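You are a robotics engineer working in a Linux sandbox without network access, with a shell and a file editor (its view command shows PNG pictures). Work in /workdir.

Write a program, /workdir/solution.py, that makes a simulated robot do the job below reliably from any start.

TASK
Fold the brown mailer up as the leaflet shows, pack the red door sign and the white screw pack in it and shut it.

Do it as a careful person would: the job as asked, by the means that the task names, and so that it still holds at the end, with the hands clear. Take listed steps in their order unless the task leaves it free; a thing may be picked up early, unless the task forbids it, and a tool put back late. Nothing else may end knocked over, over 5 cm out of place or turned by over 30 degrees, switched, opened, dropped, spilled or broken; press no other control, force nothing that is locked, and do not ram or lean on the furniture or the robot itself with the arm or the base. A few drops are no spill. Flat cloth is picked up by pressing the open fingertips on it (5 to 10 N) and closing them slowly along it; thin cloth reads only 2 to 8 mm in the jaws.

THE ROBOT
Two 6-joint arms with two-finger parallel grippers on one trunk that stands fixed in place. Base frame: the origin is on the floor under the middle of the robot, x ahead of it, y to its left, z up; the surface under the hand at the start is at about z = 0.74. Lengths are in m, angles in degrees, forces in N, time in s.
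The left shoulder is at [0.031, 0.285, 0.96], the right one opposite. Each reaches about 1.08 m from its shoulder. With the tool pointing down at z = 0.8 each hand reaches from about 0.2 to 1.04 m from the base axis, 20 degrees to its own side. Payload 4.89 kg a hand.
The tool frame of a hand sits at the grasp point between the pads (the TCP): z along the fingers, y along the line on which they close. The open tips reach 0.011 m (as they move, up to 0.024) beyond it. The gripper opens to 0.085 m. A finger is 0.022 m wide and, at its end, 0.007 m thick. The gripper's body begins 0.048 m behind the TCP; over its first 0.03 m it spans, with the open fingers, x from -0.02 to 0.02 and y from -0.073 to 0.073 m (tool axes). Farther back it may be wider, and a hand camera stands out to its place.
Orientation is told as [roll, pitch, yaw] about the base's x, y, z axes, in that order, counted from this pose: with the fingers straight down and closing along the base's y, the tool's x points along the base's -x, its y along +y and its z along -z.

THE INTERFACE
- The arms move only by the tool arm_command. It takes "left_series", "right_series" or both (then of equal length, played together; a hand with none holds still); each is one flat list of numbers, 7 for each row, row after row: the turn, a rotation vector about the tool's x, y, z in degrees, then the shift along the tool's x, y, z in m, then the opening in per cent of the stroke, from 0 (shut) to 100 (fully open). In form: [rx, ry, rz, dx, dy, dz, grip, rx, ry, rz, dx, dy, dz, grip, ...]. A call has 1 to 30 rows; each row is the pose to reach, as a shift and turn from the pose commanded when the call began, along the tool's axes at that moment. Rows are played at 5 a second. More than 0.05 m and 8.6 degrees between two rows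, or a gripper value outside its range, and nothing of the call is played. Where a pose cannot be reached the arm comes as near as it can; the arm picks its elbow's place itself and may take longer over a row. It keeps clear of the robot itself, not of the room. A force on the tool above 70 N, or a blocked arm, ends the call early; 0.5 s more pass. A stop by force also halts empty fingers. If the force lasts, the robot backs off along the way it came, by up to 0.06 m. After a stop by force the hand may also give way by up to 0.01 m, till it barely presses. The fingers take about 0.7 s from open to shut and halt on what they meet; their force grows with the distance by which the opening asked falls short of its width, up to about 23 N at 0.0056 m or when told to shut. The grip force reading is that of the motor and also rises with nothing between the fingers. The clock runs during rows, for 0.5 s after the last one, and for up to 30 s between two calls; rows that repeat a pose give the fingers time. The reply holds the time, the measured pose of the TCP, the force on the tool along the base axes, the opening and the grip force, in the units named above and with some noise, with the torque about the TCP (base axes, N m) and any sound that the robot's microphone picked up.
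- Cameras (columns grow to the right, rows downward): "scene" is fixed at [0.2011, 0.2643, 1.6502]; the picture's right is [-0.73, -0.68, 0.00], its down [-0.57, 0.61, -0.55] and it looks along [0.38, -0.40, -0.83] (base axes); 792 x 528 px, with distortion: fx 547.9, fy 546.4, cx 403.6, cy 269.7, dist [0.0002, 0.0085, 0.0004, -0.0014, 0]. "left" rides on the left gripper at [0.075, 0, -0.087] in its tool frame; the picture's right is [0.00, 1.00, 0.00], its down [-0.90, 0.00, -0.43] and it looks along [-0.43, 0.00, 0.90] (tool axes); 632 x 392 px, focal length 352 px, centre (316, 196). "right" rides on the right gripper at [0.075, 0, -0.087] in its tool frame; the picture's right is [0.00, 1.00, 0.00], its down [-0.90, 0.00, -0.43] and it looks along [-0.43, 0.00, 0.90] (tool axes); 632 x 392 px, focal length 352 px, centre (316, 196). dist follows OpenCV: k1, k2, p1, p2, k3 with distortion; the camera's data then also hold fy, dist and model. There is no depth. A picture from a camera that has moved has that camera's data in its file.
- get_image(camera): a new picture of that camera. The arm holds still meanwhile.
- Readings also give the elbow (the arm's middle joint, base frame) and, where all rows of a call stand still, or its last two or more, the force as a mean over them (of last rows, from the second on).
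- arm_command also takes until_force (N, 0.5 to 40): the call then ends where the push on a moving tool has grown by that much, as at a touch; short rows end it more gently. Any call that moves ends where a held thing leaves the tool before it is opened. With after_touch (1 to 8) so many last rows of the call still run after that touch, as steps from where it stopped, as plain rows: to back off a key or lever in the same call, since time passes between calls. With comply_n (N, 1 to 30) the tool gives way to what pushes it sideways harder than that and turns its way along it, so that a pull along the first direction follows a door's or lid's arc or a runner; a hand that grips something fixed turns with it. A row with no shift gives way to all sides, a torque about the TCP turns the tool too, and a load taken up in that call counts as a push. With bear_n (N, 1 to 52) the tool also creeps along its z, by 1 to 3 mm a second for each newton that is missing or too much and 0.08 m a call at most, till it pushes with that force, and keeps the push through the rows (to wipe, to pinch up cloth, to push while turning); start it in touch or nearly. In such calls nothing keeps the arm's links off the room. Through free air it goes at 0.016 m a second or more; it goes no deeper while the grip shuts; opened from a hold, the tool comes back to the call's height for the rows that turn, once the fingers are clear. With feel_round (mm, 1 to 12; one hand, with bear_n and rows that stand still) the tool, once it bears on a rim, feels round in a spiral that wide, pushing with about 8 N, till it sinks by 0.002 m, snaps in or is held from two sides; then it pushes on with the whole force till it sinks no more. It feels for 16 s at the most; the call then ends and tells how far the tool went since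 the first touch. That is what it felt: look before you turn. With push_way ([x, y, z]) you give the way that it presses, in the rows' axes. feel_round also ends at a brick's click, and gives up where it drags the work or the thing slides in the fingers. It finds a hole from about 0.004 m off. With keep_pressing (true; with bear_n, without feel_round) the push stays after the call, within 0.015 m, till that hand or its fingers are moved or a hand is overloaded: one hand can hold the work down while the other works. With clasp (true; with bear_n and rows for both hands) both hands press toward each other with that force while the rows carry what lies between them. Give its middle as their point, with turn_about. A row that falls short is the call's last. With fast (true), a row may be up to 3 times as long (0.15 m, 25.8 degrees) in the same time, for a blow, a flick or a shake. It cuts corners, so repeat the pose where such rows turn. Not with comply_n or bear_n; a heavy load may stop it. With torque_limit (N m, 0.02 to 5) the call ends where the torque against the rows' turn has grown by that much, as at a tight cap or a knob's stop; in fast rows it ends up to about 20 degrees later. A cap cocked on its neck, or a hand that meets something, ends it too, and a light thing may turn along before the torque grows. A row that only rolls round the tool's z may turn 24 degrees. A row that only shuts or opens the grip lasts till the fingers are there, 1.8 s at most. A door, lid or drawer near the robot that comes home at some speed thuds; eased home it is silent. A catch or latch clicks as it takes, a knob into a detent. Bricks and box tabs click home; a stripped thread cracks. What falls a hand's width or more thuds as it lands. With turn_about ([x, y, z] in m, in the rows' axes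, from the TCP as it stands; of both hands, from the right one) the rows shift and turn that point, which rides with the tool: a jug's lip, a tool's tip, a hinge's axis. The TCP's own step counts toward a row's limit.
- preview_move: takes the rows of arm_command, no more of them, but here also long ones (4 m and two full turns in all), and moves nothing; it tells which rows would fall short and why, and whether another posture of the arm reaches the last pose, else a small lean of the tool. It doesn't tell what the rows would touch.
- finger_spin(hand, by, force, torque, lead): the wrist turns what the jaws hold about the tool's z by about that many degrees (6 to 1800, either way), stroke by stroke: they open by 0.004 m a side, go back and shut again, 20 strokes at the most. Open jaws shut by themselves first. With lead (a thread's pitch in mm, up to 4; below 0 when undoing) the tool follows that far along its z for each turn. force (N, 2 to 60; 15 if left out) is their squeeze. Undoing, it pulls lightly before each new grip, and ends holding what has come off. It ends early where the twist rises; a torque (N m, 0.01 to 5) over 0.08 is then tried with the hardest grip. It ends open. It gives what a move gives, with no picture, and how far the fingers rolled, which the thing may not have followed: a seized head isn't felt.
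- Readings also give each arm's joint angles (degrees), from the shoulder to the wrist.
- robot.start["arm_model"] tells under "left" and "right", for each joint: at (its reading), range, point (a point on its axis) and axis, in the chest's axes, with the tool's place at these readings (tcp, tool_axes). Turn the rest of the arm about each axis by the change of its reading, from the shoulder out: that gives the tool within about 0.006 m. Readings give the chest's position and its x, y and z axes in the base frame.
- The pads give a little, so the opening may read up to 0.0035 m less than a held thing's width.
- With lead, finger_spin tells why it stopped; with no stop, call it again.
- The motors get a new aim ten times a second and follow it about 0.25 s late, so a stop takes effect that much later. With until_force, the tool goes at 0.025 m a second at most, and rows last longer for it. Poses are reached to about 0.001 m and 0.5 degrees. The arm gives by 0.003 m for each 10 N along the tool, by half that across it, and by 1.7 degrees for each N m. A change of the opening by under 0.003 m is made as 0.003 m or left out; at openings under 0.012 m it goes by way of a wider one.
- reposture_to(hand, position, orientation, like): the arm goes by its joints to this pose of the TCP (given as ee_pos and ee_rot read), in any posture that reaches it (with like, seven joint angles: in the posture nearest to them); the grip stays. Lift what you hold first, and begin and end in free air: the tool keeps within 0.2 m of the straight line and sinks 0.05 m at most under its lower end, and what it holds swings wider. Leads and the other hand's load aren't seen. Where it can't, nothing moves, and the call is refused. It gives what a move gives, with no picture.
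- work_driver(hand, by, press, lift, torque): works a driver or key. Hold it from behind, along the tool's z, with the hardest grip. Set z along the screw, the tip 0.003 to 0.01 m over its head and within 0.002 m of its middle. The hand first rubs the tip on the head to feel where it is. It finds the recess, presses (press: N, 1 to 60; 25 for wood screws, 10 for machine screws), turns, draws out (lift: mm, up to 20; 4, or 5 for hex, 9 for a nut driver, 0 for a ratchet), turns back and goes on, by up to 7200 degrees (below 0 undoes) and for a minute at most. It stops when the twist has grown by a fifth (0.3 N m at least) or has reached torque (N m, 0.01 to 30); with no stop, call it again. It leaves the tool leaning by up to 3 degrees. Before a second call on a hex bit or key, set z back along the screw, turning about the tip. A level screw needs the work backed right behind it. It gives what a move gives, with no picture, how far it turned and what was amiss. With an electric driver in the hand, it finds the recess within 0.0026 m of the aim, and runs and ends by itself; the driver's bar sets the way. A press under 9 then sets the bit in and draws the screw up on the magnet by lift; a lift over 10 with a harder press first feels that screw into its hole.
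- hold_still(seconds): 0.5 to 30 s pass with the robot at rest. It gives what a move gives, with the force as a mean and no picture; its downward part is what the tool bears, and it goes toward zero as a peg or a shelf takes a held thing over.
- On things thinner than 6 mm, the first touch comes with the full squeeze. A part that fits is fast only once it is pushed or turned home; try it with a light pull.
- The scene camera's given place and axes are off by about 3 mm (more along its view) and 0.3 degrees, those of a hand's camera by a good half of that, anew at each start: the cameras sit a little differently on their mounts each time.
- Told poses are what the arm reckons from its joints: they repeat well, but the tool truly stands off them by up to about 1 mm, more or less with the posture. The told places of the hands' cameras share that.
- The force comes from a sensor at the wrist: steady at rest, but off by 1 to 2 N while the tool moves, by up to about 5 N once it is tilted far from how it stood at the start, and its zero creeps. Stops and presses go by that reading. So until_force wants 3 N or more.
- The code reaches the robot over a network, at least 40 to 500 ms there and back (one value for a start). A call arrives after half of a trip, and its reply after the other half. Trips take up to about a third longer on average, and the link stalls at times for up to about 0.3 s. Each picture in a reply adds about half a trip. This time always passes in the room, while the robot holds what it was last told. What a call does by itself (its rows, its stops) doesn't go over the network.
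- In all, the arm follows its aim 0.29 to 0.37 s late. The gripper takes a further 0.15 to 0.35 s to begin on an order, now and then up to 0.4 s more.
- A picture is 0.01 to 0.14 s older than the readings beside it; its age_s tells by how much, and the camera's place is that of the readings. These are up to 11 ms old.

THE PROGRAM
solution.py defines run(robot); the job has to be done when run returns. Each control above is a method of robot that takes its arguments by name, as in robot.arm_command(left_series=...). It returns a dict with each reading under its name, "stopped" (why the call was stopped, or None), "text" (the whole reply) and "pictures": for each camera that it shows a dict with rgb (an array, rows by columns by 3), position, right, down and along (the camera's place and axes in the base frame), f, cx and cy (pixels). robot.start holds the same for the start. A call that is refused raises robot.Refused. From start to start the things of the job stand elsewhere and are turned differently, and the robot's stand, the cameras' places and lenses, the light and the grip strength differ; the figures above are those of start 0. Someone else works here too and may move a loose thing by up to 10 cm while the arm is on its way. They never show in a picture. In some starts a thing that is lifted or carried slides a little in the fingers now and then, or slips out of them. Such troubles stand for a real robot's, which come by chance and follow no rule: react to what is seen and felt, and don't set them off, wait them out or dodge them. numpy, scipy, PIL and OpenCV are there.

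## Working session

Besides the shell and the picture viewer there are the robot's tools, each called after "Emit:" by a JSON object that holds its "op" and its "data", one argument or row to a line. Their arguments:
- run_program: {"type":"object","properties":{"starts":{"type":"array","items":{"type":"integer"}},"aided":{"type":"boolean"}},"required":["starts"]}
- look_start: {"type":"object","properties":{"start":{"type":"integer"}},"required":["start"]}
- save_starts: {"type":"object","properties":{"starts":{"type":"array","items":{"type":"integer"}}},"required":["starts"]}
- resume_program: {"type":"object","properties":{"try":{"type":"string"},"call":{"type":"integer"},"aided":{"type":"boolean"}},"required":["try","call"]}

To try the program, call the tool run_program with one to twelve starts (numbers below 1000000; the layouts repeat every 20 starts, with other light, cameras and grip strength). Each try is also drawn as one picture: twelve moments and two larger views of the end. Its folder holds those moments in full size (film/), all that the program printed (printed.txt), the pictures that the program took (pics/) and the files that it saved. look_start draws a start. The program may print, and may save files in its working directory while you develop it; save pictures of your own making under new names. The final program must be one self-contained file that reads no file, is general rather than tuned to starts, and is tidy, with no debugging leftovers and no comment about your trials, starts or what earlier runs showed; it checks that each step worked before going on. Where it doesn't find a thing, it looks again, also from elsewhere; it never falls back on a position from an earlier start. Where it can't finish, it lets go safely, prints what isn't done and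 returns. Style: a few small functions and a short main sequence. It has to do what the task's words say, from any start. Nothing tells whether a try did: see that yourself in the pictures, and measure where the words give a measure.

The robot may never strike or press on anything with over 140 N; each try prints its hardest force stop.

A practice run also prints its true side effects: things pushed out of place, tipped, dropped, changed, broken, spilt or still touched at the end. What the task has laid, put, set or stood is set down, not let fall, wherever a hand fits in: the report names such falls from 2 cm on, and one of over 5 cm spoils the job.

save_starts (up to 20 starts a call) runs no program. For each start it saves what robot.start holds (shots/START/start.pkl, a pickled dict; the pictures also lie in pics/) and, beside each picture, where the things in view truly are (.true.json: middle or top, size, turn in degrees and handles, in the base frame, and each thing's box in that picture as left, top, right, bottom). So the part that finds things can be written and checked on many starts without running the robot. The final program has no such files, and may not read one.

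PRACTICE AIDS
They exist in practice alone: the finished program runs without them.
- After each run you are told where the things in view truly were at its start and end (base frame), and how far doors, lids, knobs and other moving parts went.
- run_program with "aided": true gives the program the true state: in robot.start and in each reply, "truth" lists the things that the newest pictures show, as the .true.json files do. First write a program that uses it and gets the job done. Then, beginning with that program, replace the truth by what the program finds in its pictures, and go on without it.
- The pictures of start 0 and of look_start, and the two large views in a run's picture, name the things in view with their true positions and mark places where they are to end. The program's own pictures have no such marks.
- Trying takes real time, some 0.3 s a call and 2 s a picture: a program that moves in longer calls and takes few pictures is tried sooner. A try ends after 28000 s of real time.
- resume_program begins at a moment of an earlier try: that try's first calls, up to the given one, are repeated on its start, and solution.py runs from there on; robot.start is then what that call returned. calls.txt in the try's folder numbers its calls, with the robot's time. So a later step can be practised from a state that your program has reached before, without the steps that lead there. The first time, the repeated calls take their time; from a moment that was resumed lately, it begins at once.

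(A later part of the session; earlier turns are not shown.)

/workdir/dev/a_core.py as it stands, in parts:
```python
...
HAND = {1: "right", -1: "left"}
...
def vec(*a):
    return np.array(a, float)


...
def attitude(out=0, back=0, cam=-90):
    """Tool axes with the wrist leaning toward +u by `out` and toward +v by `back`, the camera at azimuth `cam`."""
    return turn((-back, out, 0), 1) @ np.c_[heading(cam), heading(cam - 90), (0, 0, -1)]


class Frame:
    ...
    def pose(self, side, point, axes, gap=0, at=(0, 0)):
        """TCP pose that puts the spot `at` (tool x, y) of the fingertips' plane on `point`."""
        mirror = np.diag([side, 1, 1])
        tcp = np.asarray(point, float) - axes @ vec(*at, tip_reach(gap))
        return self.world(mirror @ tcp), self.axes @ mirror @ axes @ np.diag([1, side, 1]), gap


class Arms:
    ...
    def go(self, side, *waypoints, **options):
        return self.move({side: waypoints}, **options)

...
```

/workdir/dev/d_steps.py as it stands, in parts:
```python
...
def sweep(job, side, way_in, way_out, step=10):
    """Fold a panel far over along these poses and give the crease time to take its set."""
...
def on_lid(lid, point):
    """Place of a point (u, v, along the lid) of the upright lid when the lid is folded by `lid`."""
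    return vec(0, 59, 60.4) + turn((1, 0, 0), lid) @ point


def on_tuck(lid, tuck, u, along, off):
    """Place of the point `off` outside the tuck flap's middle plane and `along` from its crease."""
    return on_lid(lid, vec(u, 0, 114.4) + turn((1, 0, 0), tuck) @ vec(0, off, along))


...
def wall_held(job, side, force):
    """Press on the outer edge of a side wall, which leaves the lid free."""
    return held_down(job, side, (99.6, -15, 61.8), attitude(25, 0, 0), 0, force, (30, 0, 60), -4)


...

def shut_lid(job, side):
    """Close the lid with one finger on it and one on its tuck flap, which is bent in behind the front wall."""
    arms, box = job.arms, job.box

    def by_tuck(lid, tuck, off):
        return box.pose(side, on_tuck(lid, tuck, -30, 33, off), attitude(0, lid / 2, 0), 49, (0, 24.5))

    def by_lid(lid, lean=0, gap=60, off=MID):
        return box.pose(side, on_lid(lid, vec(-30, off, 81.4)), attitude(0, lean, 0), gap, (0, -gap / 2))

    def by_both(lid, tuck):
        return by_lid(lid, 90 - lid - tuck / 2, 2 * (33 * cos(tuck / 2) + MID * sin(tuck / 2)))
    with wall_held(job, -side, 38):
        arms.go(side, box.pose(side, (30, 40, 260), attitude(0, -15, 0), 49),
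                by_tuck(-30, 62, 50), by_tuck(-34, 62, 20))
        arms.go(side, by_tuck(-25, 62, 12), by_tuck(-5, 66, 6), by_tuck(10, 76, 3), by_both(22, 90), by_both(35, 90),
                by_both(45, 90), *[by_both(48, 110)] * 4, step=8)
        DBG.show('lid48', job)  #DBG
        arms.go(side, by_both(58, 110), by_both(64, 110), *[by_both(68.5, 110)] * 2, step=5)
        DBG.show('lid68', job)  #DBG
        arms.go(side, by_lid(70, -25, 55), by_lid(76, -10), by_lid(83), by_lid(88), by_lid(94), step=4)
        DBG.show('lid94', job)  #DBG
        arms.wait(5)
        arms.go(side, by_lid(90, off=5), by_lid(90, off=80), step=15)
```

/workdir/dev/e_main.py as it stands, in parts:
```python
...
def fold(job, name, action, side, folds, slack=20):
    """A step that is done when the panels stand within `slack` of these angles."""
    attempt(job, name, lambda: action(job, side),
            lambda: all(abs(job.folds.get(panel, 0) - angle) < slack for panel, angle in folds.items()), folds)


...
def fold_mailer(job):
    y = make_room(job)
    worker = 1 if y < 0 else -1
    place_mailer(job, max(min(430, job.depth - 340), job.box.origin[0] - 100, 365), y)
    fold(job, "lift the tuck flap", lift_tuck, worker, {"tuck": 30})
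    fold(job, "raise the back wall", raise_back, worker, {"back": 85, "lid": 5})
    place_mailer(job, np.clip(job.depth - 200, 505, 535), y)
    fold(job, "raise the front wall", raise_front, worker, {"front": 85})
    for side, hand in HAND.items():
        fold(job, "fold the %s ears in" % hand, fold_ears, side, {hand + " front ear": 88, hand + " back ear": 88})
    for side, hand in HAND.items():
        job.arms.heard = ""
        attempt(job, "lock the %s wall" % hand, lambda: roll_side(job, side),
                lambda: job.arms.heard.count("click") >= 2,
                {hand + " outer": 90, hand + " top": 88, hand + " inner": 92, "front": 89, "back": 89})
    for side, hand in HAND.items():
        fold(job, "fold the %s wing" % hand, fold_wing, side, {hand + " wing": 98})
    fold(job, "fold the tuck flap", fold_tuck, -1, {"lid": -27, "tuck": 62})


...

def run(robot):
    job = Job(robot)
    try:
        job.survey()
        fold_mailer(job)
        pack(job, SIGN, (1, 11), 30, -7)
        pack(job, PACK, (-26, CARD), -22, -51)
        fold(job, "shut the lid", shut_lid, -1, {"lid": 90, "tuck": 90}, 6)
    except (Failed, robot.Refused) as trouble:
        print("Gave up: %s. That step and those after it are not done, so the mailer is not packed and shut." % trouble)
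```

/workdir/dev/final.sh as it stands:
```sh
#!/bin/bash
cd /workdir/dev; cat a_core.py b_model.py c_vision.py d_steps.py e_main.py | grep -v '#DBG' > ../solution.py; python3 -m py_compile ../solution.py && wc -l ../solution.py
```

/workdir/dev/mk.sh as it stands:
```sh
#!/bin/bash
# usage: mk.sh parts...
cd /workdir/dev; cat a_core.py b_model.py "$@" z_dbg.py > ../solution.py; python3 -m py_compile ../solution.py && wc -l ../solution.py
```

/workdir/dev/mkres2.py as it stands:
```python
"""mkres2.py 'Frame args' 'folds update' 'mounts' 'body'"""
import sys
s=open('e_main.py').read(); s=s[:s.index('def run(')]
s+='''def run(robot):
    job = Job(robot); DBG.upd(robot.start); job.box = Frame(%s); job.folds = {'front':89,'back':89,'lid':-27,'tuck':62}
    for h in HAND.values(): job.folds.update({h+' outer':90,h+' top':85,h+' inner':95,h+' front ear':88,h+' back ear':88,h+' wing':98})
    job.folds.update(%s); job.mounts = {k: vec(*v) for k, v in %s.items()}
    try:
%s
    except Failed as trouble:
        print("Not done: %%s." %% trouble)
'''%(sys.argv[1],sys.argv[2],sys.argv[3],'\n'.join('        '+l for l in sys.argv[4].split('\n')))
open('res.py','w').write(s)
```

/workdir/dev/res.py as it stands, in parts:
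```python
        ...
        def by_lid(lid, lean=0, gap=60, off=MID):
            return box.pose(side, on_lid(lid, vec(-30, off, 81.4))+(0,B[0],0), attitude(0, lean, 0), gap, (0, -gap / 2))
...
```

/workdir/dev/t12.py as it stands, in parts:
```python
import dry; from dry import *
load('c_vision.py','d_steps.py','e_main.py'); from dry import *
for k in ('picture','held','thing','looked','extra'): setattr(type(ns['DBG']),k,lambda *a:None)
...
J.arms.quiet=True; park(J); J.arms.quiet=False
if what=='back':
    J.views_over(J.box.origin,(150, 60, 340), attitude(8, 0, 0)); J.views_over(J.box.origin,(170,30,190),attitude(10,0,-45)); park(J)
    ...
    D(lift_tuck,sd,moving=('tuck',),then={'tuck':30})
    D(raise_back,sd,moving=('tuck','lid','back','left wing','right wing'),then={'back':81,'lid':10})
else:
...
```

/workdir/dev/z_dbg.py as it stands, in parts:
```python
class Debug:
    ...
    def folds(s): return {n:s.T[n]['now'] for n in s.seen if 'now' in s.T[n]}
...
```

```bash
cd /workdir/dev; python3 - <<'E'
def sub(f, a, b):
    s=open(f).read(); assert s.count(a)==1,(f,a,s.count(a)); open(f,'w').write(s.replace(a,b))
D,E='d_steps.py','e_main.py'
sub(D,'''        return box.pose(side, on_lid(lid, vec(-30, off, 81.4)), attitude(0, lean, 0), gap, (0, -gap / 2))''',
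'''        return box.pose(side, on_lid(lid, vec(-30, off, 81.4)) + (0, 2, 0), attitude(0, lean, 0), gap, (0, -gap / 2))''')
sub(D,'''by_both(45, 90), *[by_both(48, 110)] * 4, step=8)''','''by_both(45, 90), by_both(48, 110), *[by_both(50, 120)] * 4, step=8)''')
sub(D,'''by_both(58, 110), by_both(64, 110), *[by_both(68.5, 110)] * 2, step=5)''','''by_both(58, 120), by_both(64, 120), *[by_both(68.5, 115)] * 2, step=5)''')
sub(D,'''def shut_lid(job, side):''','''def reopen_lid(job, side):
    """Get under the edge of the tuck flap and lean the lid back again."""
    def at(lid, depth=18):
        axes = attitude(0, np.interp(lid, (-52, 54), (15, -38)))
        edge = on_tuck(lid, job.folds["tuck"], 30, 52, 0)
        return job.box.pose(side, edge + axes[:, 2] * depth, axes, 0, (-11, 0))
    with wall_held(job, -side, 30):
        job.arms.go(side, job.box.pose(side, (120, -140, 200), attitude(0, -15)), at(68, -40))
        sweep(job, side, [at(a) for a in np.linspace(68, -58, 10)], [at(-45), at(-30), at(-15), at(-15, -50)])


def shut_lid(job, side):''')
sub(E,'''def run(robot):''','''def shut(job, side):
    """Shut the lid. One that stands half shut is leant back first, since the tuck flap is bent against its spring."""
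    if 0 < job.folds["lid"] < 66:
        fold(job, "open the lid again", reopen_lid, side, {"lid": -27})
    shut_lid(job, side)


def run(robot):''')
sub(E,'"shut the lid", shut_lid, -1','"shut the lid", shut, -1')
E
cat > t19.py <<'E'
src=open('t12.py').read(); exec(src[:src.index("if what=='back'")])
J.folds={'back':90,'front':89,'lid':54,'tuck':51}
for h in HAND.values(): J.folds.update({h+' outer':90,h+' top':90,h+' inner':90,h+' front ear':88,h+' back ear':88,h+' wing':95})
D(reopen_lid,-1,moving=('tuck','lid','left wing','right wing'),then={'lid':-26,'tuck':55})
D(shut_lid,-1,moving=('tuck','lid','left wing','right wing'),then={'lid':90,'tuck':90})
E
for xy in "505 -100" "535 80" "505 80"; do python3 t19.py x $xy 2>&1 | cut -c1-260; done
```

```text
reopen_lid -1
   held_down:29<__enter__:141 r:right outer/pad 0@2/5; r:right top/pad 0@2/5; r:right inner/pad 0@3/5; r:right outer/holder 0@4/5; r:right top/holder 1@3/5; r:right front ear/pad 2@4/5; r:right front ear/holder 3@4/5
   held_down:41<__exit__:148 r:right outer/pad 0@0/5; r:right outer/holder 3@0/5; r:right top/pad 0@0/5; r:right top/holder 2@0/5; r:right inner/pad 0@0/5
      [30 s]
shut_lid -1
   held_down:29<__enter__:141 r:right outer/pad 0@2/6; r:right top/pad 0@2/6; r:right inner/pad 0@3/6; r:right outer/holder 0@4/6; r:right top/holder 1@3/6; r:right front ear/pad 0@5/6; r:right front ear/holder 2@5/6
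   shut_lid:328<do:55 l:front/pad 5@0/11
   held_down:41<__exit__:148 r:right outer/pad 0@0/5; r:right outer/holder 3@0/5; r:right top/pad 0@0/5; r:right top/holder 2@0/5; r:right inner/pad 0@0/5
      [33 s]
reopen_lid -1
   held_down:29<__enter__:141 r:right outer/pad 0@2/5; r:right top/pad 0@2/5; r:right inner/pad 0@3/5; r:right outer/holder 0@4/5; r:right top/holder 1@3/5; r:right front ear/pad 2@4/5; r:right front ear/holder 3@4/5
   held_down:41<__exit__:148 r:right outer/pad 0@0/5; r:right outer/holder 3@0/5; r:right top/pad 0@0/5; r:right top/holder 2@0/5; r:right inner/pad 0@0/5
      [30 s]
shut_lid -1
   held_down:29<__enter__:141 r:right outer/pad 0@2/6; r:right top/pad 0@2/6; r:right inner/pad 0@3/6; r:right outer/holder 0@4/6; r:right top/holder 1@3/6; r:right front ear/pad 0@5/6; r:right front ear/holder 2@5/6
   shut_lid:328<do:55 l:front/pad 5@0/11
   held_down:41<__exit__:148 r:right outer/pad 0@0/5; r:right outer/holder 3@0/5; r:right top/pad 0@0/5; r:right top/holder 2@0/5; r:right inner/pad 0@0/5
      [33 s]
reopen_lid -1
   held_down:29<__enter__:141 r:right outer/pad 0@2/5; r:right top/pad 0@2/5; r:right inner/pad 0@3/5; r:right outer/holder 0@4/5; r:right top/holder 1@3/5; r:right front ear/pad 2@4/5; r:right front ear/holder 3@4/5
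   held_down:41<__exit__:148 r:right outer/pad 0@0/5; r:right outer/holder 3@0/5; r:right top/pad 0@0/5; r:right top/holder 2@0/5; r:right inner/pad 0@0/5
      [30 s]
shut_lid -1
   held_down:29<__enter__:141 r:right outer/pad 0@2/6; r:right top/pad 0@2/6; r:right inner/pad 0@3/6; r:right outer/holder 0@4/6; r:right top/holder 1@3/6; r:right front ear/pad 0@5/6; r:right front ear/holder 2@5/6
   shut_lid:328<do:55 l:front/pad 5@0/11
   held_down:41<__exit__:148 r:right outer/pad 0@0/5; r:right outer/holder 3@0/5; r:right top/pad 0@0/5; r:right top/holder 2@0/5; r:right inner/pad 0@0/5
      [33 s]
```

```bash
cd /workdir/dev; M106='{1: [1.32, -0.05, 2.93, -0.01, -0.04, 0.09], -1: [-0.37, -0.81, 1.3, -0.05, 0.11, 0.06]}'
python3 mkres2.py '536.4,-50.8,740,-89.7' "front=91.8,back=91.4,lid=53,tuck=51.9" "$M106" "fold(job, 'shut the lid', shut, -1, {'lid': 90, 'tuck': 90}, 6)
job.arms.wait(20); job.look({})"; ./mk.sh c_vision.py d_steps.py res.py
```

```text
970 ../solution.py
```

Emit:
{"op": "resume_program", "data": {
  "try": "054_start106",
  "call": 291,
  "aided": true
}}

```text
start 106: the program ran to its end; ended at 878 s after 28 calls; force stops 0; side effects: none; picture: runs/058_start106/film.png
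truly, at the start (base frame, m): brown mailer middle [0.456, -0.108, 0.741], turned -104.0 degrees; red door sign middle [0.478, 0.334, 0.748], turned -125.0 degrees; brown mailer inside top [0.46, -0.109, 0.743], turned -104.0 degrees; white screw pack middle [0.494, -0.407, 0.748], turned -86.0 degrees; brown mailer left inner wall middle [0.503, 0.079, 0.741], turned to 0.0 degrees (shut 90.0, open 0.0); brown mailer left wall top middle [0.495, 0.048, 0.741], turned to 0.0 degrees (shut 90.0, open 0.0); brown mailer right back ear middle [0.511, -0.247, 0.741], turned to 0.0 degrees (shut 90.0, open 0.0); brown mailer left back ear middle [0.57, -0.012, 0.741], turned to 0.0 degrees (shut 90.0, open 0.0); brown mailer right lid wing middle [0.601, -0.256, 0.741], turned to 0.0 degrees (shut 90.0, open 0.0); brown mailer left outer wall middle [0.487, 0.016, 0.741], turned to -0.0 degrees (shut 90.0, open 0.0); brown mailer left lid wing middle [0.654, -0.045, 0.741], turned to 0.0 degrees (shut 90.0, open 0.0); brown mailer right wall top middle [0.417, -0.264, 0.741], turned to 0.0 degrees (shut 90.0, open 0.0); brown mailer right inner wall middle [0.409, -0.296, 0.741], turned to 0.0 degrees (shut 90.0, open 0.0); brown mailer right outer wall middle [0.425, -0.232, 0.741], turned to -0.0 degrees (shut 90.0, open 0.0); brown mailer lid middle [0.626, -0.15, 0.741], turned to -0.0 degrees (shut 90.0, open 0.0); brown mailer back wall middle [0.542, -0.129, 0.741], turned to -0.0 degrees (shut 90.0, open 0.0)
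truly, at the end (base frame, m): brown mailer left wall top middle [0.539, 0.045, 0.801], turned to 80.9 degrees (shut 90.0, open 0.0); brown mailer right wall top middle [0.54, -0.145, 0.801], turned to 83.1 degrees (shut 90.0, open 0.0); brown mailer left lid wing middle [0.54, 0.036, 0.776], turned to 93.7 degrees (shut 90.0, open 0.0); brown mailer right lid wing middle [0.54, -0.135, 0.776], turned to 94.8 degrees (shut 90.0, open 0.0); brown mailer left outer wall middle [0.539, 0.048, 0.771], turned to 89.6 degrees (shut 90.0, open 0.0); brown mailer right outer wall middle [0.54, -0.149, 0.771], turned to 89.6 degrees (shut 90.0, open 0.0); brown mailer left inner wall middle [0.539, 0.041, 0.773], turned to 98.3 degrees (shut 90.0, open 0.0); brown mailer right inner wall middle [0.54, -0.141, 0.772], turned to 96.1 degrees (shut 90.0, open 0.0); brown mailer lid middle [0.54, -0.05, 0.798], turned to 91.5 degrees (shut 90.0, open 0.0); brown mailer back wall middle [0.598, -0.05, 0.771], turned to 90.8 degrees (shut 90.0, open 0.0); brown mailer front wall middle [0.48, -0.05, 0.771], turned to 89.6 degrees (shut 90.0, open 0.0); brown mailer tuck flap middle [0.483, -0.05, 0.77], turned to 88.1 degrees (shut 90.0, open 0.0)
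truly, parts that move: brown mailer left inner wall turns from 90 (shut) to 0 (open) degrees: 0 at the start, 0 to 98.3 on the way, 98.3 at the end; brown mailer left wall top turns from 90 (shut) to 0 (open) degrees: 0 at the start, 0 to 81.3 on the way, 80.9 at the end; brown mailer right back ear turns from 90 (shut) to 0 (open) degrees: 0 at the start, 0 to 90 on the way, 89.5 at the end; brown mailer left back ear turns from 90 (shut) to 0 (open) degrees: 0 at the start, 0 to 89.5 on the way, 89.5 at the end; brown mailer right lid wing turns from 90 (shut) to 0 (open) degrees: 0 at the start, 0 to 94.8 on the way, 94.8 at the end; brown mailer left outer wall turns from 90 (shut) to 0 (open) degrees: -0 at the start, -0 to 89.6 on the way, 89.6 at the end; brown mailer left lid wing turns from 90 (shut) to 0 (open) degrees: 0 at the start, 0 to 93.8 on the way, 93.7 at the end; brown mailer right wall top turns from 90 (shut) to 0 (open) degrees: 0 at the start, 0 to 83.4 on the way, 83.1 at the end
```

```bash
cd /workdir/runs; cat 058_start106/log.txt | cut -c1-220
```

```text
== shut the lid
== open the lid again
hold t777 L[-185.1,18.1,303.1] F[2.0,-0.7,0.4] g0.0 R[101.7,-14.5,59.5] F[0.5,-7.0,27.0] g0.0 | d[0.4,1.4] 0.0 back=91 front=91 li=98 lo=90 lt=81 lw=94 lid=53 ri=96 ro=90 rt=83 rw=95 tuck=51
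swept t791 L[-30.6,146.1,158.2] F[1.5,-1.7,1.0] g0.0 R[102.1,-13.4,59.0] F[0.7,-4.6,25.9] g0.0 | d[0.2,1.6] 0.1 back=88 lid=-50 tuck=39
released t802 L[-29.8,43.5,261.4] F[0.8,0.1,0.3] g0.0 R[102.4,-13.1,58.7] F[1.5,-3.0,24.5] g0.0 | d[0.0,2.4] 0.0 back=89 lid=-13 tuck=50
1:look t808 | d[1.0,1.2] -0.2 lbe=90 lfe=90 rbe=90
   box [537.5 -49.7] -89.5 back=90 front=91 lid=-14 tuck=50
hold t816 L[-183.4,20.1,305.3] F[1.8,-1.1,0.5] g0.0 R[102.2,-14.3,59.1] F[0.4,-8.4,34.8] g0.0 | d[1.0,1.4] -0.3 rfe=90
lid48 t830 L[30.6,-18.1,109.4] F[-0.4,-4.7,3.1] g36.0 R[102.1,-13.2,59.0] F[1.0,-5.0,32.6] g0.0 | d[0.7,1.6] -0.0 lid=53 tuck=117
lid68 t833 L[30.2,-30.6,82.0] F[-0.7,-4.3,1.0] g39.2 R[102.1,-13.0,59.0] F[0.9,-4.7,32.6] g0.0 | d[0.7,2.4] -0.3 lid=71 tuck=111
lid94 t837 L[30.6,-50.0,58.1] F[0.6,-0.7,5.0] g61.6 R[102.6,-12.7,58.6] F[1.9,-4.1,31.7] g0.0 | d[0.7,2.4] -0.3 back=91 front=90 lid=92 tuck=88
2:look t851 | d[0.4,1.1] 0.0 
   box [538.7 -49.6] -89.8 back=91 front=90 lid=90 tuck=90
3:look t876 | d[0.5,1.2] 0.0 
   box [538.6 -49.6] -89.8 back=91 front=90 lid=90 tuck=90
```

```bash
cd /workdir/dev; sed -i 's/reopen_lid, side, {"lid": -27})/reopen_lid, side, {"lid": -16})/' e_main.py; M106='{1: [1.32, -0.05, 2.93, -0.01, -0.04, 0.09], -1: [-0.37, -0.81, 1.3, -0.05, 0.11, 0.06]}'
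python3 mkres2.py '526.9,-51.9,740,-89.45' "front=90.7,back=89.2,lid=-22.8,tuck=60.4" "$M106" "shut_lid(job,-1)
job.arms.wait(20); job.look({'lid': 90, 'tuck': 90})"; ./mk.sh c_vision.py d_steps.py res.py
```

```text
970 ../solution.py
```

Emit:
{"op": "resume_program", "data": {
  "try": "054_start106",
  "call": 278,
  "aided": true
}}

```text
start 106: the program ran to its end; ended at 791 s after 14 calls; force stops 0; side effects: none; picture: runs/059_start106/film.png
truly, at the start (base frame, m): brown mailer middle [0.456, -0.108, 0.741], turned -104.0 degrees; red door sign middle [0.478, 0.334, 0.748], turned -125.0 degrees; brown mailer inside top [0.46, -0.109, 0.743], turned -104.0 degrees; white screw pack middle [0.494, -0.407, 0.748], turned -86.0 degrees; brown mailer left inner wall middle [0.503, 0.079, 0.741], turned to 0.0 degrees (shut 90.0, open 0.0); brown mailer left wall top middle [0.495, 0.048, 0.741], turned to 0.0 degrees (shut 90.0, open 0.0); brown mailer right back ear middle [0.511, -0.247, 0.741], turned to 0.0 degrees (shut 90.0, open 0.0); brown mailer left back ear middle [0.57, -0.012, 0.741], turned to 0.0 degrees (shut 90.0, open 0.0); brown mailer right lid wing middle [0.601, -0.256, 0.741], turned to 0.0 degrees (shut 90.0, open 0.0); brown mailer left outer wall middle [0.487, 0.016, 0.741], turned to -0.0 degrees (shut 90.0, open 0.0); brown mailer left lid wing middle [0.654, -0.045, 0.741], turned to 0.0 degrees (shut 90.0, open 0.0); brown mailer right wall top middle [0.417, -0.264, 0.741], turned to 0.0 degrees (shut 90.0, open 0.0); brown mailer right inner wall middle [0.409, -0.296, 0.741], turned to 0.0 degrees (shut 90.0, open 0.0); brown mailer right outer wall middle [0.425, -0.232, 0.741], turned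 to -0.0 degrees (shut 90.0, open 0.0); brown mailer lid middle [0.626, -0.15, 0.741], turned to -0.0 degrees (shut 90.0, open 0.0); brown mailer back wall middle [0.542, -0.129, 0.741], turned to -0.0 degrees (shut 90.0, open 0.0)
truly, at the end (base frame, m): brown mailer right wall top middle [0.536, -0.147, 0.801], turned to 83.3 degrees (shut 90.0, open 0.0); brown mailer left wall top middle [0.534, 0.043, 0.801], turned to 81.3 degrees (shut 90.0, open 0.0); brown mailer right lid wing middle [0.536, -0.137, 0.776], turned to 94.8 degrees (shut 90.0, open 0.0); brown mailer left lid wing middle [0.535, 0.033, 0.776], turned to 93.8 degrees (shut 90.0, open 0.0); brown mailer right outer wall middle [0.536, -0.151, 0.771], turned to 89.6 degrees (shut 90.0, open 0.0); brown mailer left outer wall middle [0.534, 0.046, 0.771], turned to 89.6 degrees (shut 90.0, open 0.0); brown mailer left inner wall middle [0.534, 0.039, 0.773], turned to 97.9 degrees (shut 90.0, open 0.0); brown mailer right inner wall middle [0.536, -0.144, 0.772], turned to 95.9 degrees (shut 90.0, open 0.0); brown mailer lid middle [0.535, -0.052, 0.798], turned to 91.1 degrees (shut 90.0, open 0.0); brown mailer back wall middle [0.593, -0.052, 0.771], turned to 91.2 degrees (shut 90.0, open 0.0); brown mailer front wall middle [0.476, -0.053, 0.771], turned to 89.2 degrees (shut 90.0, open 0.0); brown mailer tuck flap middle [0.479, -0.053, 0.77], turned to 88.5 degrees (shut 90.0, open 0.0)
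truly, parts that move: brown mailer left inner wall turns from 90 (shut) to 0 (open) degrees: 0 at the start, 0 to 97.9 on the way, 97.9 at the end; brown mailer left wall top turns from 90 (shut) to 0 (open) degrees: 0 at the start, 0 to 81.5 on the way, 81.3 at the end; brown mailer right back ear turns from 90 (shut) to 0 (open) degrees: 0 at the start, 0 to 90 on the way, 89.5 at the end; brown mailer left back ear turns from 90 (shut) to 0 (open) degrees: 0 at the start, 0 to 89.5 on the way, 89.5 at the end; brown mailer right lid wing turns from 90 (shut) to 0 (open) degrees: 0 at the start, 0 to 94.9 on the way, 94.8 at the end; brown mailer left outer wall turns from 90 (shut) to 0 (open) degrees: -0 at the start, -0 to 89.6 on the way, 89.6 at the end; brown mailer left lid wing turns from 90 (shut) to 0 (open) degrees: 0 at the start, 0 to 93.8 on the way, 93.8 at the end; brown mailer right wall top turns from 90 (shut) to 0 (open) degrees: 0 at the start, 0 to 83.4 on the way, 83.3 at the end
```

```bash
cd /workdir/dev; cat ../runs/059_start106/log.txt | cut -c1-220;  M106='{1: [1.32, -0.05, 2.93, -0.01, -0.04, 0.09], -1: [-0.37, -0.81, 1.3, -0.05, 0.11, 0.06]}'
python3 mkres2.py '538.4,-51.9,740,-89.45' "front=90.7,back=89.2,lid=-22.8,tuck=60.4" "$M106" "shut_lid(job,-1)
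job.arms.wait(20); job.look({'lid': 90, 'tuck': 90})"; ./mk.sh c_vision.py d_steps.py res.py
```

```text
hold t732 L[-185.1,26.6,305.9] F[1.8,-0.6,0.5] g0.0 R[101.8,-15.3,59.7] F[0.3,-9.5,38.7] g0.0 | d[0.8,7.1] -0.0 back=90 front=90 li=98 lt=82 lid=-26 rbe=90 rfe=90 ri=96 ro=90 rt=83 rw=95 tuck=63
lid48 t747 L[29.6,-18.2,109.0] F[0.9,-2.5,2.4] g35.2 R[102.0,-13.9,59.0] F[0.3,-5.3,36.1] g0.0 | d[0.9,8.1] -0.0 lw=94 lid=50 ro=90 tuck=108
lid68 t750 L[29.4,-30.6,80.3] F[-1.9,-2.5,0.4] g38.4 R[102.1,-13.6,58.9] F[0.6,-4.2,35.9] g0.0 | d[0.9,8.1] -0.0 back=91 lid=68 tuck=103
lid94 t754 L[29.9,-50.3,57.9] F[0.9,-0.6,5.1] g61.6 R[102.4,-13.4,58.8] F[1.0,-3.8,35.5] g0.0 | d[0.9,8.1] -0.0 lfe=90 lid=91 tuck=88
1:look t790 | d[0.8,1.1] 0.2 lo=90 ro=90
   box [533.9 -51.6] -89.7 back=92 front=90 lid=90 tuck=90
970 ../solution.py
```

Emit:
{"op": "resume_program", "data": {
  "try": "054_start106",
  "call": 278,
  "aided": true
}}

```text
start 106: the program ran to its end; ended at 791 s after 14 calls; force stops 0; side effects: none; picture: runs/060_start106/film.png
truly, at the start (base frame, m): brown mailer middle [0.456, -0.108, 0.741], turned -104.0 degrees; red door sign middle [0.478, 0.334, 0.748], turned -125.0 degrees; brown mailer inside top [0.46, -0.109, 0.743], turned -104.0 degrees; white screw pack middle [0.494, -0.407, 0.748], turned -86.0 degrees; brown mailer left inner wall middle [0.503, 0.079, 0.741], turned to 0.0 degrees (shut 90.0, open 0.0); brown mailer left wall top middle [0.495, 0.048, 0.741], turned to 0.0 degrees (shut 90.0, open 0.0); brown mailer right back ear middle [0.511, -0.247, 0.741], turned to 0.0 degrees (shut 90.0, open 0.0); brown mailer left back ear middle [0.57, -0.012, 0.741], turned to 0.0 degrees (shut 90.0, open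 0.0); brown mailer right lid wing middle [0.601, -0.256, 0.741], turned to 0.0 degrees (shut 90.0, open 0.0); brown mailer left outer wall middle [0.487, 0.016, 0.741], turned to -0.0 degrees (shut 90.0, open 0.0); brown mailer left lid wing middle [0.654, -0.045, 0.741], turned to 0.0 degrees (shut 90.0, open 0.0); brown mailer right wall top middle [0.417, -0.264, 0.741], turned to 0.0 degrees (shut 90.0, open 0.0); brown mailer right inner wall middle [0.409, -0.296, 0.741], turned to 0.0 degrees (shut 90.0, open 0.0); brown mailer right outer wall middle [0.425, -0.232, 0.741], turned to -0.0 degrees (shut 90.0, open 0.0); brown mailer lid middle [0.626, -0.15, 0.741], turned to -0.0 degrees (shut 90.0, open 0.0); brown mailer back wall middle [0.542, -0.129, 0.741], turned to -0.0 degrees (shut 90.0, open 0.0)
truly, at the end (base frame, m): brown mailer middle [0.535, -0.052, 0.741], turned -90.0 degrees; red door sign middle [0.563, -0.052, 0.751], turned -92.0 degrees; white screw pack middle [0.511, -0.051, 0.751], turned -90.0 degrees; brown mailer left lid wing middle [0.532, 0.033, 0.817], turned to 93.8 degrees (shut 90.0, open 0.0); brown mailer right lid wing middle [0.533, -0.137, 0.817], turned to 94.8 degrees (shut 90.0, open 0.0); brown mailer left wall top middle [0.534, 0.043, 0.801], turned to 81.3 degrees (shut 90.0, open 0.0); brown mailer right wall top middle [0.535, -0.147, 0.801], turned to 83.3 degrees (shut 90.0, open 0.0); brown mailer tuck flap middle [0.476, -0.053, 0.858], turned to 57.8 degrees (shut 90.0, open 0.0); brown mailer lid middle [0.546, -0.052, 0.834], turned to 52.9 degrees (shut 90.0, open 0.0); brown mailer left outer wall middle [0.534, 0.046, 0.771], turned to 89.6 degrees (shut 90.0, open 0.0); brown mailer right outer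 wall middle [0.535, -0.151, 0.771], turned to 89.6 degrees (shut 90.0, open 0.0); brown mailer left inner wall middle [0.534, 0.039, 0.773], turned to 97.9 degrees (shut 90.0, open 0.0); brown mailer right inner wall middle [0.535, -0.144, 0.772], turned to 95.9 degrees (shut 90.0, open 0.0); brown mailer back wall middle [0.593, -0.052, 0.771], turned to 91.1 degrees (shut 90.0, open 0.0); brown mailer front wall middle [0.476, -0.053, 0.771], turned to 90.8 degrees (shut 90.0, open 0.0)
truly, parts that move: brown mailer left inner wall turns from 90 (shut) to 0 (open) degrees: 0 at the start, 0 to 97.9 on the way, 97.9 at the end; brown mailer left wall top turns from 90 (shut) to 0 (open) degrees: 0 at the start, 0 to 81.5 on the way, 81.3 at the end; brown mailer right back ear turns from 90 (shut) to 0 (open) degrees: 0 at the start, 0 to 90 on the way, 89.5 at the end; brown mailer left back ear turns from 90 (shut) to 0 (open) degrees: 0 at the start, 0 to 89.5 on the way, 89.5 at the end; brown mailer right lid wing turns from 90 (shut) to 0 (open) degrees: 0 at the start, 0 to 94.9 on the way, 94.8 at the end; brown mailer left outer wall turns from 90 (shut) to 0 (open) degrees: -0 at the start, -0 to 89.6 on the way, 89.6 at the end; brown mailer left lid wing turns from 90 (shut) to 0 (open) degrees: 0 at the start, 0 to 93.8 on the way, 93.8 at the end; brown mailer right wall top turns from 90 (shut) to 0 (open) degrees: 0 at the start, 0 to 83.4 on the way, 83.3 at the end
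```

```bash
cat /workdir/runs/060_start106/log.txt | cut -c1-220
```

```text
hold t732 L[-185.6,14.6,305.6] F[1.8,-0.7,0.4] g0.0 R[102.2,-14.8,59.6] F[0.4,-9.1,38.6] g0.0 | d[0.7,-4.4] -0.0 back=90 front=90 li=98 lt=82 lid=-26 rbe=90 rfe=90 ri=96 ro=90 rt=83 rw=95 tuck=63
lid48 t747 L[30.0,-17.9,107.8] F[2.0,-1.3,2.5] g36.0 R[102.2,-13.4,59.3] F[0.7,-5.2,35.9] g0.0 | d[0.7,-3.4] -0.0 lw=94 lid=46 tuck=125
lid68 t750 L[30.0,-29.9,81.0] F[-1.9,-2.0,1.7] g38.8 R[102.2,-13.2,59.3] F[0.5,-4.9,35.9] g0.0 | d[0.7,-3.4] -0.0 lid=64 ro=90 tuck=122
lid94 t754 L[30.0,-47.0,62.5] F[-1.9,3.9,14.5] g62.4 R[102.3,-13.1,58.7] F[1.0,-4.1,35.0] g0.0 | d[0.7,-3.4] -0.0 back=91 front=91 lid=86 tuck=54
1:look t790 | d[0.5,1.2] -0.0 lo=90 lid=53 ro=90 tuck=58
   box [533.6 -51.7] -89.7 back=91 front=91 lid=52 tuck=59
```

```bash
cd /workdir/dev; python3 - <<'E'
def sub(f, a, b):
    s=open(f).read(); assert s.count(a)==1,(f,a,s.count(a)); open(f,'w').write(s.replace(a,b))
D='d_steps.py'
sub(D,'+ (0, 2, 0), attitude','+ (0, 1, 0), attitude')
sub(D,'''by_both(58, 120), by_both(64, 120), *[by_both(68.5, 115)] * 2, step=5)''','''by_both(58, 120), by_both(66, 120), *[by_both(71.5, 114)] * 2, step=5)''')
sub(D,'by_lid(70, -25, 55), by_lid(76, -10)','by_lid(72.5, -22, 52), by_lid(77, -10)')
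E
python3 t19.py x 520 0 | grep shut_lid
M106='{1: [1.32, -0.05, 2.93, -0.01, -0.04, 0.09], -1: [-0.37, -0.81, 1.3, -0.05, 0.11, 0.06]}'
python3 mkres2.py '540.4,-51.9,740,-89.45' "front=90.7,back=89.2,lid=-22.8,tuck=60.4" "$M106" "shut_lid(job,-1)
job.look({'lid': 90, 'tuck': 90})"; ./mk.sh c_vision.py d_steps.py res.py
```

```text
shut_lid -1
   shut_lid:326<do:55 l:front/holder 0@10/12; l:front/pad 4@10/12
   shut_lid:328<do:55 l:front/pad 2@0/12; l:front/holder 5@0/12
970 ../solution.py
```

Emit:
{"op": "resume_program", "data": {
  "try": "054_start106",
  "call": 278,
  "aided": true
}}

```text
start 106: the program ran to its end; ended at 770 s after 13 calls; force stops 0; side effects: none; picture: runs/061_start106/film.png
truly, at the start (base frame, m): brown mailer middle [0.456, -0.108, 0.741], turned -104.0 degrees; red door sign middle [0.478, 0.334, 0.748], turned -125.0 degrees; brown mailer inside top [0.46, -0.109, 0.743], turned -104.0 degrees; white screw pack middle [0.494, -0.407, 0.748], turned -86.0 degrees; brown mailer left inner wall middle [0.503, 0.079, 0.741], turned to 0.0 degrees (shut 90.0, open 0.0); brown mailer left wall top middle [0.495, 0.048, 0.741], turned to 0.0 degrees (shut 90.0, open 0.0); brown mailer right back ear middle [0.511, -0.247, 0.741], turned to 0.0 degrees (shut 90.0, open 0.0); brown mailer left back ear middle [0.57, -0.012, 0.741], turned to 0.0 degrees (shut 90.0, open 0.0); brown mailer right lid wing middle [0.601, -0.256, 0.741], turned to 0.0 degrees (shut 90.0, open 0.0); brown mailer left outer wall middle [0.487, 0.016, 0.741], turned to -0.0 degrees (shut 90.0, open 0.0); brown mailer left lid wing middle [0.654, -0.045, 0.741], turned to 0.0 degrees (shut 90.0, open 0.0); brown mailer right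 wall top middle [0.417, -0.264, 0.741], turned to 0.0 degrees (shut 90.0, open 0.0); brown mailer right inner wall middle [0.409, -0.296, 0.741], turned to 0.0 degrees (shut 90.0, open 0.0); brown mailer right outer wall middle [0.425, -0.232, 0.741], turned to -0.0 degrees (shut 90.0, open 0.0); brown mailer lid middle [0.626, -0.15, 0.741], turned to -0.0 degrees (shut 90.0, open 0.0); brown mailer back wall middle [0.542, -0.129, 0.741], turned to -0.0 degrees (shut 90.0, open 0.0)
truly, at the end (base frame, m): brown mailer left wall top middle [0.534, 0.043, 0.801], turned to 81.3 degrees (shut 90.0, open 0.0); brown mailer right wall top middle [0.536, -0.147, 0.801], turned to 83.4 degrees (shut 90.0, open 0.0); brown mailer left lid wing middle [0.535, 0.033, 0.777], turned to 93.8 degrees (shut 90.0, open 0.0); brown mailer right lid wing middle [0.536, -0.137, 0.777], turned to 94.8 degrees (shut 90.0, open 0.0); brown mailer right outer wall middle [0.536, -0.151, 0.771], turned to 89.6 degrees (shut 90.0, open 0.0); brown mailer left outer wall middle [0.534, 0.046, 0.771], turned to 89.6 degrees (shut 90.0, open 0.0); brown mailer left inner wall middle [0.534, 0.039, 0.773], turned to 97.9 degrees (shut 90.0, open 0.0); brown mailer right inner wall middle [0.536, -0.144, 0.772], turned to 95.9 degrees (shut 90.0, open 0.0); brown mailer lid middle [0.535, -0.052, 0.798], turned to 91.1 degrees (shut 90.0, open 0.0); brown mailer back wall middle [0.593, -0.052, 0.771], turned to 91.1 degrees (shut 90.0, open 0.0); brown mailer front wall middle [0.476, -0.053, 0.771], turned to 89.3 degrees (shut 90.0, open 0.0); brown mailer tuck flap middle [0.479, -0.053, 0.77], turned to 88.4 degrees (shut 90.0, open 0.0)
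truly, parts that move: brown mailer left inner wall turns from 90 (shut) to 0 (open) degrees: 0 at the start, 0 to 97.9 on the way, 97.9 at the end; brown mailer left wall top turns from 90 (shut) to 0 (open) degrees: 0 at the start, 0 to 81.5 on the way, 81.3 at the end; brown mailer right back ear turns from 90 (shut) to 0 (open) degrees: 0 at the start, 0 to 90 on the way, 89.5 at the end; brown mailer left back ear turns from 90 (shut) to 0 (open) degrees: 0 at the start, 0 to 89.5 on the way, 89.5 at the end; brown mailer right lid wing turns from 90 (shut) to 0 (open) degrees: 0 at the start, 0 to 94.9 on the way, 94.8 at the end; brown mailer left outer wall turns from 90 (shut) to 0 (open) degrees: -0 at the start, -0 to 89.6 on the way, 89.6 at the end; brown mailer left lid wing turns from 90 (shut) to 0 (open) degrees: 0 at the start, 0 to 93.8 on the way, 93.8 at the end; brown mailer right wall top turns from 90 (shut) to 0 (open) degrees: 0 at the start, 0 to 83.4 on the way, 83.4 at the end
```

```bash
cd /workdir/dev; cat ../runs/061_start106/log.txt | cut -c1-220;  M106='{1: [1.32, -0.05, 2.93, -0.01, -0.04, 0.09], -1: [-0.37, -0.81, 1.3, -0.05, 0.11, 0.06]}'
python3 mkres2.py '527.9,-51.9,740,-89.45' "front=90.7,back=89.2,lid=-22.8,tuck=60.4" "$M106" "shut_lid(job,-1)
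job.look({'lid': 90, 'tuck': 90})"; ./mk.sh c_vision.py d_steps.py res.py
```

```text
hold t732 L[-185.2,13.1,305.9] F[1.7,-0.6,0.5] g0.0 R[101.6,-15.4,59.6] F[0.0,-9.0,37.5] g0.0 | d[0.7,-6.4] -0.0 back=90 front=90 li=98 lt=82 lid=-26 rbe=90 rfe=90 ri=96 ro=90 rt=83 rw=95 tuck=63
lid48 t746 L[29.6,-19.8,109.0] F[1.7,-2.2,2.9] g36.0 R[101.9,-14.0,59.2] F[0.5,-5.3,35.1] g0.0 | d[0.7,-5.4] -0.0 lw=94 lid=45 tuck=124
lid68 t750 L[29.8,-32.5,76.2] F[-0.4,-2.0,0.7] g39.2 R[102.2,-13.7,59.0] F[1.5,-4.6,34.8] g0.0 | d[0.7,-5.4] -0.0 back=91 lid=67 tuck=122
lid94 t754 L[29.6,-51.9,58.4] F[2.0,-0.9,5.0] g60.8 R[102.3,-13.4,59.0] F[1.7,-4.2,33.9] g0.0 | d[0.7,-5.4] -0.0 lfe=90 lid=91 tuck=88
1:look t769 | d[0.6,1.2] 0.1 lo=90
   box [533.8 -51.6] -89.6 back=92 front=90 lid=90 tuck=90
970 ../solution.py
```

Emit:
{"op": "resume_program", "data": {
  "try": "054_start106",
  "call": 278,
  "aided": true
}}

```text
start 106: the program ran to its end; ended at 772 s after 13 calls; force stops 0; side effects: none; picture: runs/062_start106/film.png
truly, at the start (base frame, m): brown mailer middle [0.456, -0.108, 0.741], turned -104.0 degrees; red door sign middle [0.478, 0.334, 0.748], turned -125.0 degrees; brown mailer inside top [0.46, -0.109, 0.743], turned -104.0 degrees; white screw pack middle [0.494, -0.407, 0.748], turned -86.0 degrees; brown mailer left inner wall middle [0.503, 0.079, 0.741], turned to 0.0 degrees (shut 90.0, open 0.0); brown mailer left wall top middle [0.495, 0.048, 0.741], turned to 0.0 degrees (shut 90.0, open 0.0); brown mailer right back ear middle [0.511, -0.247, 0.741], turned to 0.0 degrees (shut 90.0, open 0.0); brown mailer left back ear middle [0.57, -0.012, 0.741], turned to 0.0 degrees (shut 90.0, open 0.0); brown mailer right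 lid wing middle [0.601, -0.256, 0.741], turned to 0.0 degrees (shut 90.0, open 0.0); brown mailer left outer wall middle [0.487, 0.016, 0.741], turned to -0.0 degrees (shut 90.0, open 0.0); brown mailer left lid wing middle [0.654, -0.045, 0.741], turned to 0.0 degrees (shut 90.0, open 0.0); brown mailer right wall top middle [0.417, -0.264, 0.741], turned to 0.0 degrees (shut 90.0, open 0.0); brown mailer right inner wall middle [0.409, -0.296, 0.741], turned to 0.0 degrees (shut 90.0, open 0.0); brown mailer right outer wall middle [0.425, -0.232, 0.741], turned to -0.0 degrees (shut 90.0, open 0.0); brown mailer lid middle [0.626, -0.15, 0.741], turned to -0.0 degrees (shut 90.0, open 0.0); brown mailer back wall middle [0.542, -0.129, 0.741], turned to -0.0 degrees (shut 90.0, open 0.0)
truly, at the end (base frame, m): brown mailer left wall top middle [0.534, 0.043, 0.801], turned to 81.3 degrees (shut 90.0, open 0.0); brown mailer right wall top middle [0.536, -0.147, 0.801], turned to 83.3 degrees (shut 90.0, open 0.0); brown mailer left lid wing middle [0.535, 0.033, 0.776], turned to 93.8 degrees (shut 90.0, open 0.0); brown mailer left outer wall middle [0.534, 0.046, 0.771], turned to 89.6 degrees (shut 90.0, open 0.0); brown mailer right lid wing middle [0.536, -0.137, 0.776], turned to 94.8 degrees (shut 90.0, open 0.0); brown mailer right outer wall middle [0.536, -0.151, 0.771], turned to 89.6 degrees (shut 90.0, open 0.0); brown mailer left inner wall middle [0.534, 0.039, 0.773], turned to 97.9 degrees (shut 90.0, open 0.0); brown mailer right inner wall middle [0.536, -0.144, 0.772], turned to 95.9 degrees (shut 90.0, open 0.0); brown mailer lid middle [0.535, -0.052, 0.798], turned to 91.2 degrees (shut 90.0, open 0.0); brown mailer back wall middle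 [0.593, -0.052, 0.771], turned to 91.1 degrees (shut 90.0, open 0.0); brown mailer front wall middle [0.476, -0.053, 0.771], turned to 89.3 degrees (shut 90.0, open 0.0); brown mailer tuck flap middle [0.479, -0.053, 0.77], turned to 88.4 degrees (shut 90.0, open 0.0)
truly, parts that move: brown mailer left inner wall turns from 90 (shut) to 0 (open) degrees: 0 at the start, 0 to 97.9 on the way, 97.9 at the end; brown mailer left wall top turns from 90 (shut) to 0 (open) degrees: 0 at the start, 0 to 81.5 on the way, 81.3 at the end; brown mailer right back ear turns from 90 (shut) to 0 (open) degrees: 0 at the start, 0 to 90 on the way, 89.5 at the end; brown mailer left back ear turns from 90 (shut) to 0 (open) degrees: 0 at the start, 0 to 89.5 on the way, 89.5 at the end; brown mailer right lid wing turns from 90 (shut) to 0 (open) degrees: 0 at the start, 0 to 94.9 on the way, 94.8 at the end; brown mailer left outer wall turns from 90 (shut) to 0 (open) degrees: -0 at the start, -0 to 89.6 on the way, 89.6 at the end; brown mailer left lid wing turns from 90 (shut) to 0 (open) degrees: 0 at the start, 0 to 93.8 on the way, 93.8 at the end; brown mailer right wall top turns from 90 (shut) to 0 (open) degrees: 0 at the start, 0 to 83.4 on the way, 83.3 at the end
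```

```bash
cat /workdir/runs/062_start106/log.txt | cut -c1-220
```

```text
hold t733 L[-185.4,25.2,305.7] F[1.7,-0.6,0.3] g0.0 R[102.5,-15.5,59.3] F[0.6,-8.8,35.2] g0.0 | d[0.8,6.1] -0.0 back=90 front=90 li=98 lt=82 lid=-26 rbe=90 rfe=90 ri=96 ro=90 rt=83 rw=95 tuck=63
lid48 t748 L[29.5,-19.5,108.4] F[-1.2,-3.3,2.6] g36.0 R[102.9,-14.2,58.8] F[1.2,-4.9,33.2] g0.0 | d[0.8,7.1] -0.0 back=91 lw=94 lid=51 tuck=107
lid68 t752 L[29.0,-32.8,75.5] F[-1.7,-2.3,-0.2] g38.8 R[103.0,-13.8,58.7] F[2.0,-4.4,33.1] g0.0 | d[0.8,7.1] -0.0 lid=74 tuck=101
lid94 t756 L[29.4,-51.4,57.9] F[-0.3,0.0,6.4] g61.2 R[103.2,-13.7,58.7] F[1.6,-3.5,32.6] g0.0 | d[0.8,7.1] -0.0 lfe=90 lid=91 tuck=88
1:look t770 | d[0.6,1.2] 0.1 lo=90
   box [533.8 -51.8] -89.6 back=92 front=90 lid=90 tuck=90
```

```bash
cd /workdir/dev; ./final.sh; awk 'length>120{print FILENAME":"FNR": "length": "$0}' ../solution.py; cp ../solution.py final_063.py; diff final_054.py ../solution.py
```

```text
875 ../solution.py
738a739,749
> def reopen_lid(job, side):
>     """Get under the edge of the tuck flap and lean the lid back again."""
>     def at(lid, depth=18):
>         axes = attitude(0, np.interp(lid, (-52, 54), (15, -38)))
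>         edge = on_tuck(lid, job.folds["tuck"], 30, 52, 0)
>         return job.box.pose(side, edge + axes[:, 2] * depth, axes, 0, (-11, 0))
>     with wall_held(job, -side, 30):
>         job.arms.go(side, job.box.pose(side, (120, -140, 200), attitude(0, -15)), at(68, -40))
>         sweep(job, side, [at(a) for a in np.linspace(68, -58, 10)], [at(-45), at(-30), at(-15), at(-15, -50)])
> 
> 
747c758
<         return box.pose(side, on_lid(lid, vec(-30, off, 81.4)), attitude(0, lean, 0), gap, (0, -gap / 2))
---
>         return box.pose(side, on_lid(lid, vec(-30, off, 81.4)) + (0, 1, 0), attitude(0, lean, 0), gap, (0, -gap / 2))
755,757c766,768
<                 by_both(45, 90), *[by_both(48, 110)] * 4, step=8)
<         arms.go(side, by_both(58, 110), by_both(64, 110), *[by_both(68.5, 110)] * 2, step=5)
<         arms.go(side, by_lid(70, -25, 55), by_lid(76, -10), by_lid(83), by_lid(88), by_lid(94), step=4)
---
>                 by_both(45, 90), by_both(48, 110), *[by_both(50, 120)] * 4, step=8)
>         arms.go(side, by_both(58, 120), by_both(66, 120), *[by_both(71.5, 114)] * 2, step=5)
>         arms.go(side, by_lid(72.5, -22, 52), by_lid(77, -10), by_lid(83), by_lid(88), by_lid(94), step=4)
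847a859,865
> def shut(job, side):
>     """Shut the lid. One that stands half shut is leant back first, since the tuck flap is bent against its spring."""
>     if 0 < job.folds["lid"] < 66:
>         fold(job, "open the lid again", reopen_lid, side, {"lid": -16})
>     shut_lid(job, side)
> 
> 
855c873
<         fold(job, "shut the lid", shut_lid, -1, {"lid": 90, "tuck": 90}, 6)
---
>         fold(job, "shut the lid", shut, -1, {"lid": 90, "tuck": 90}, 6)
```

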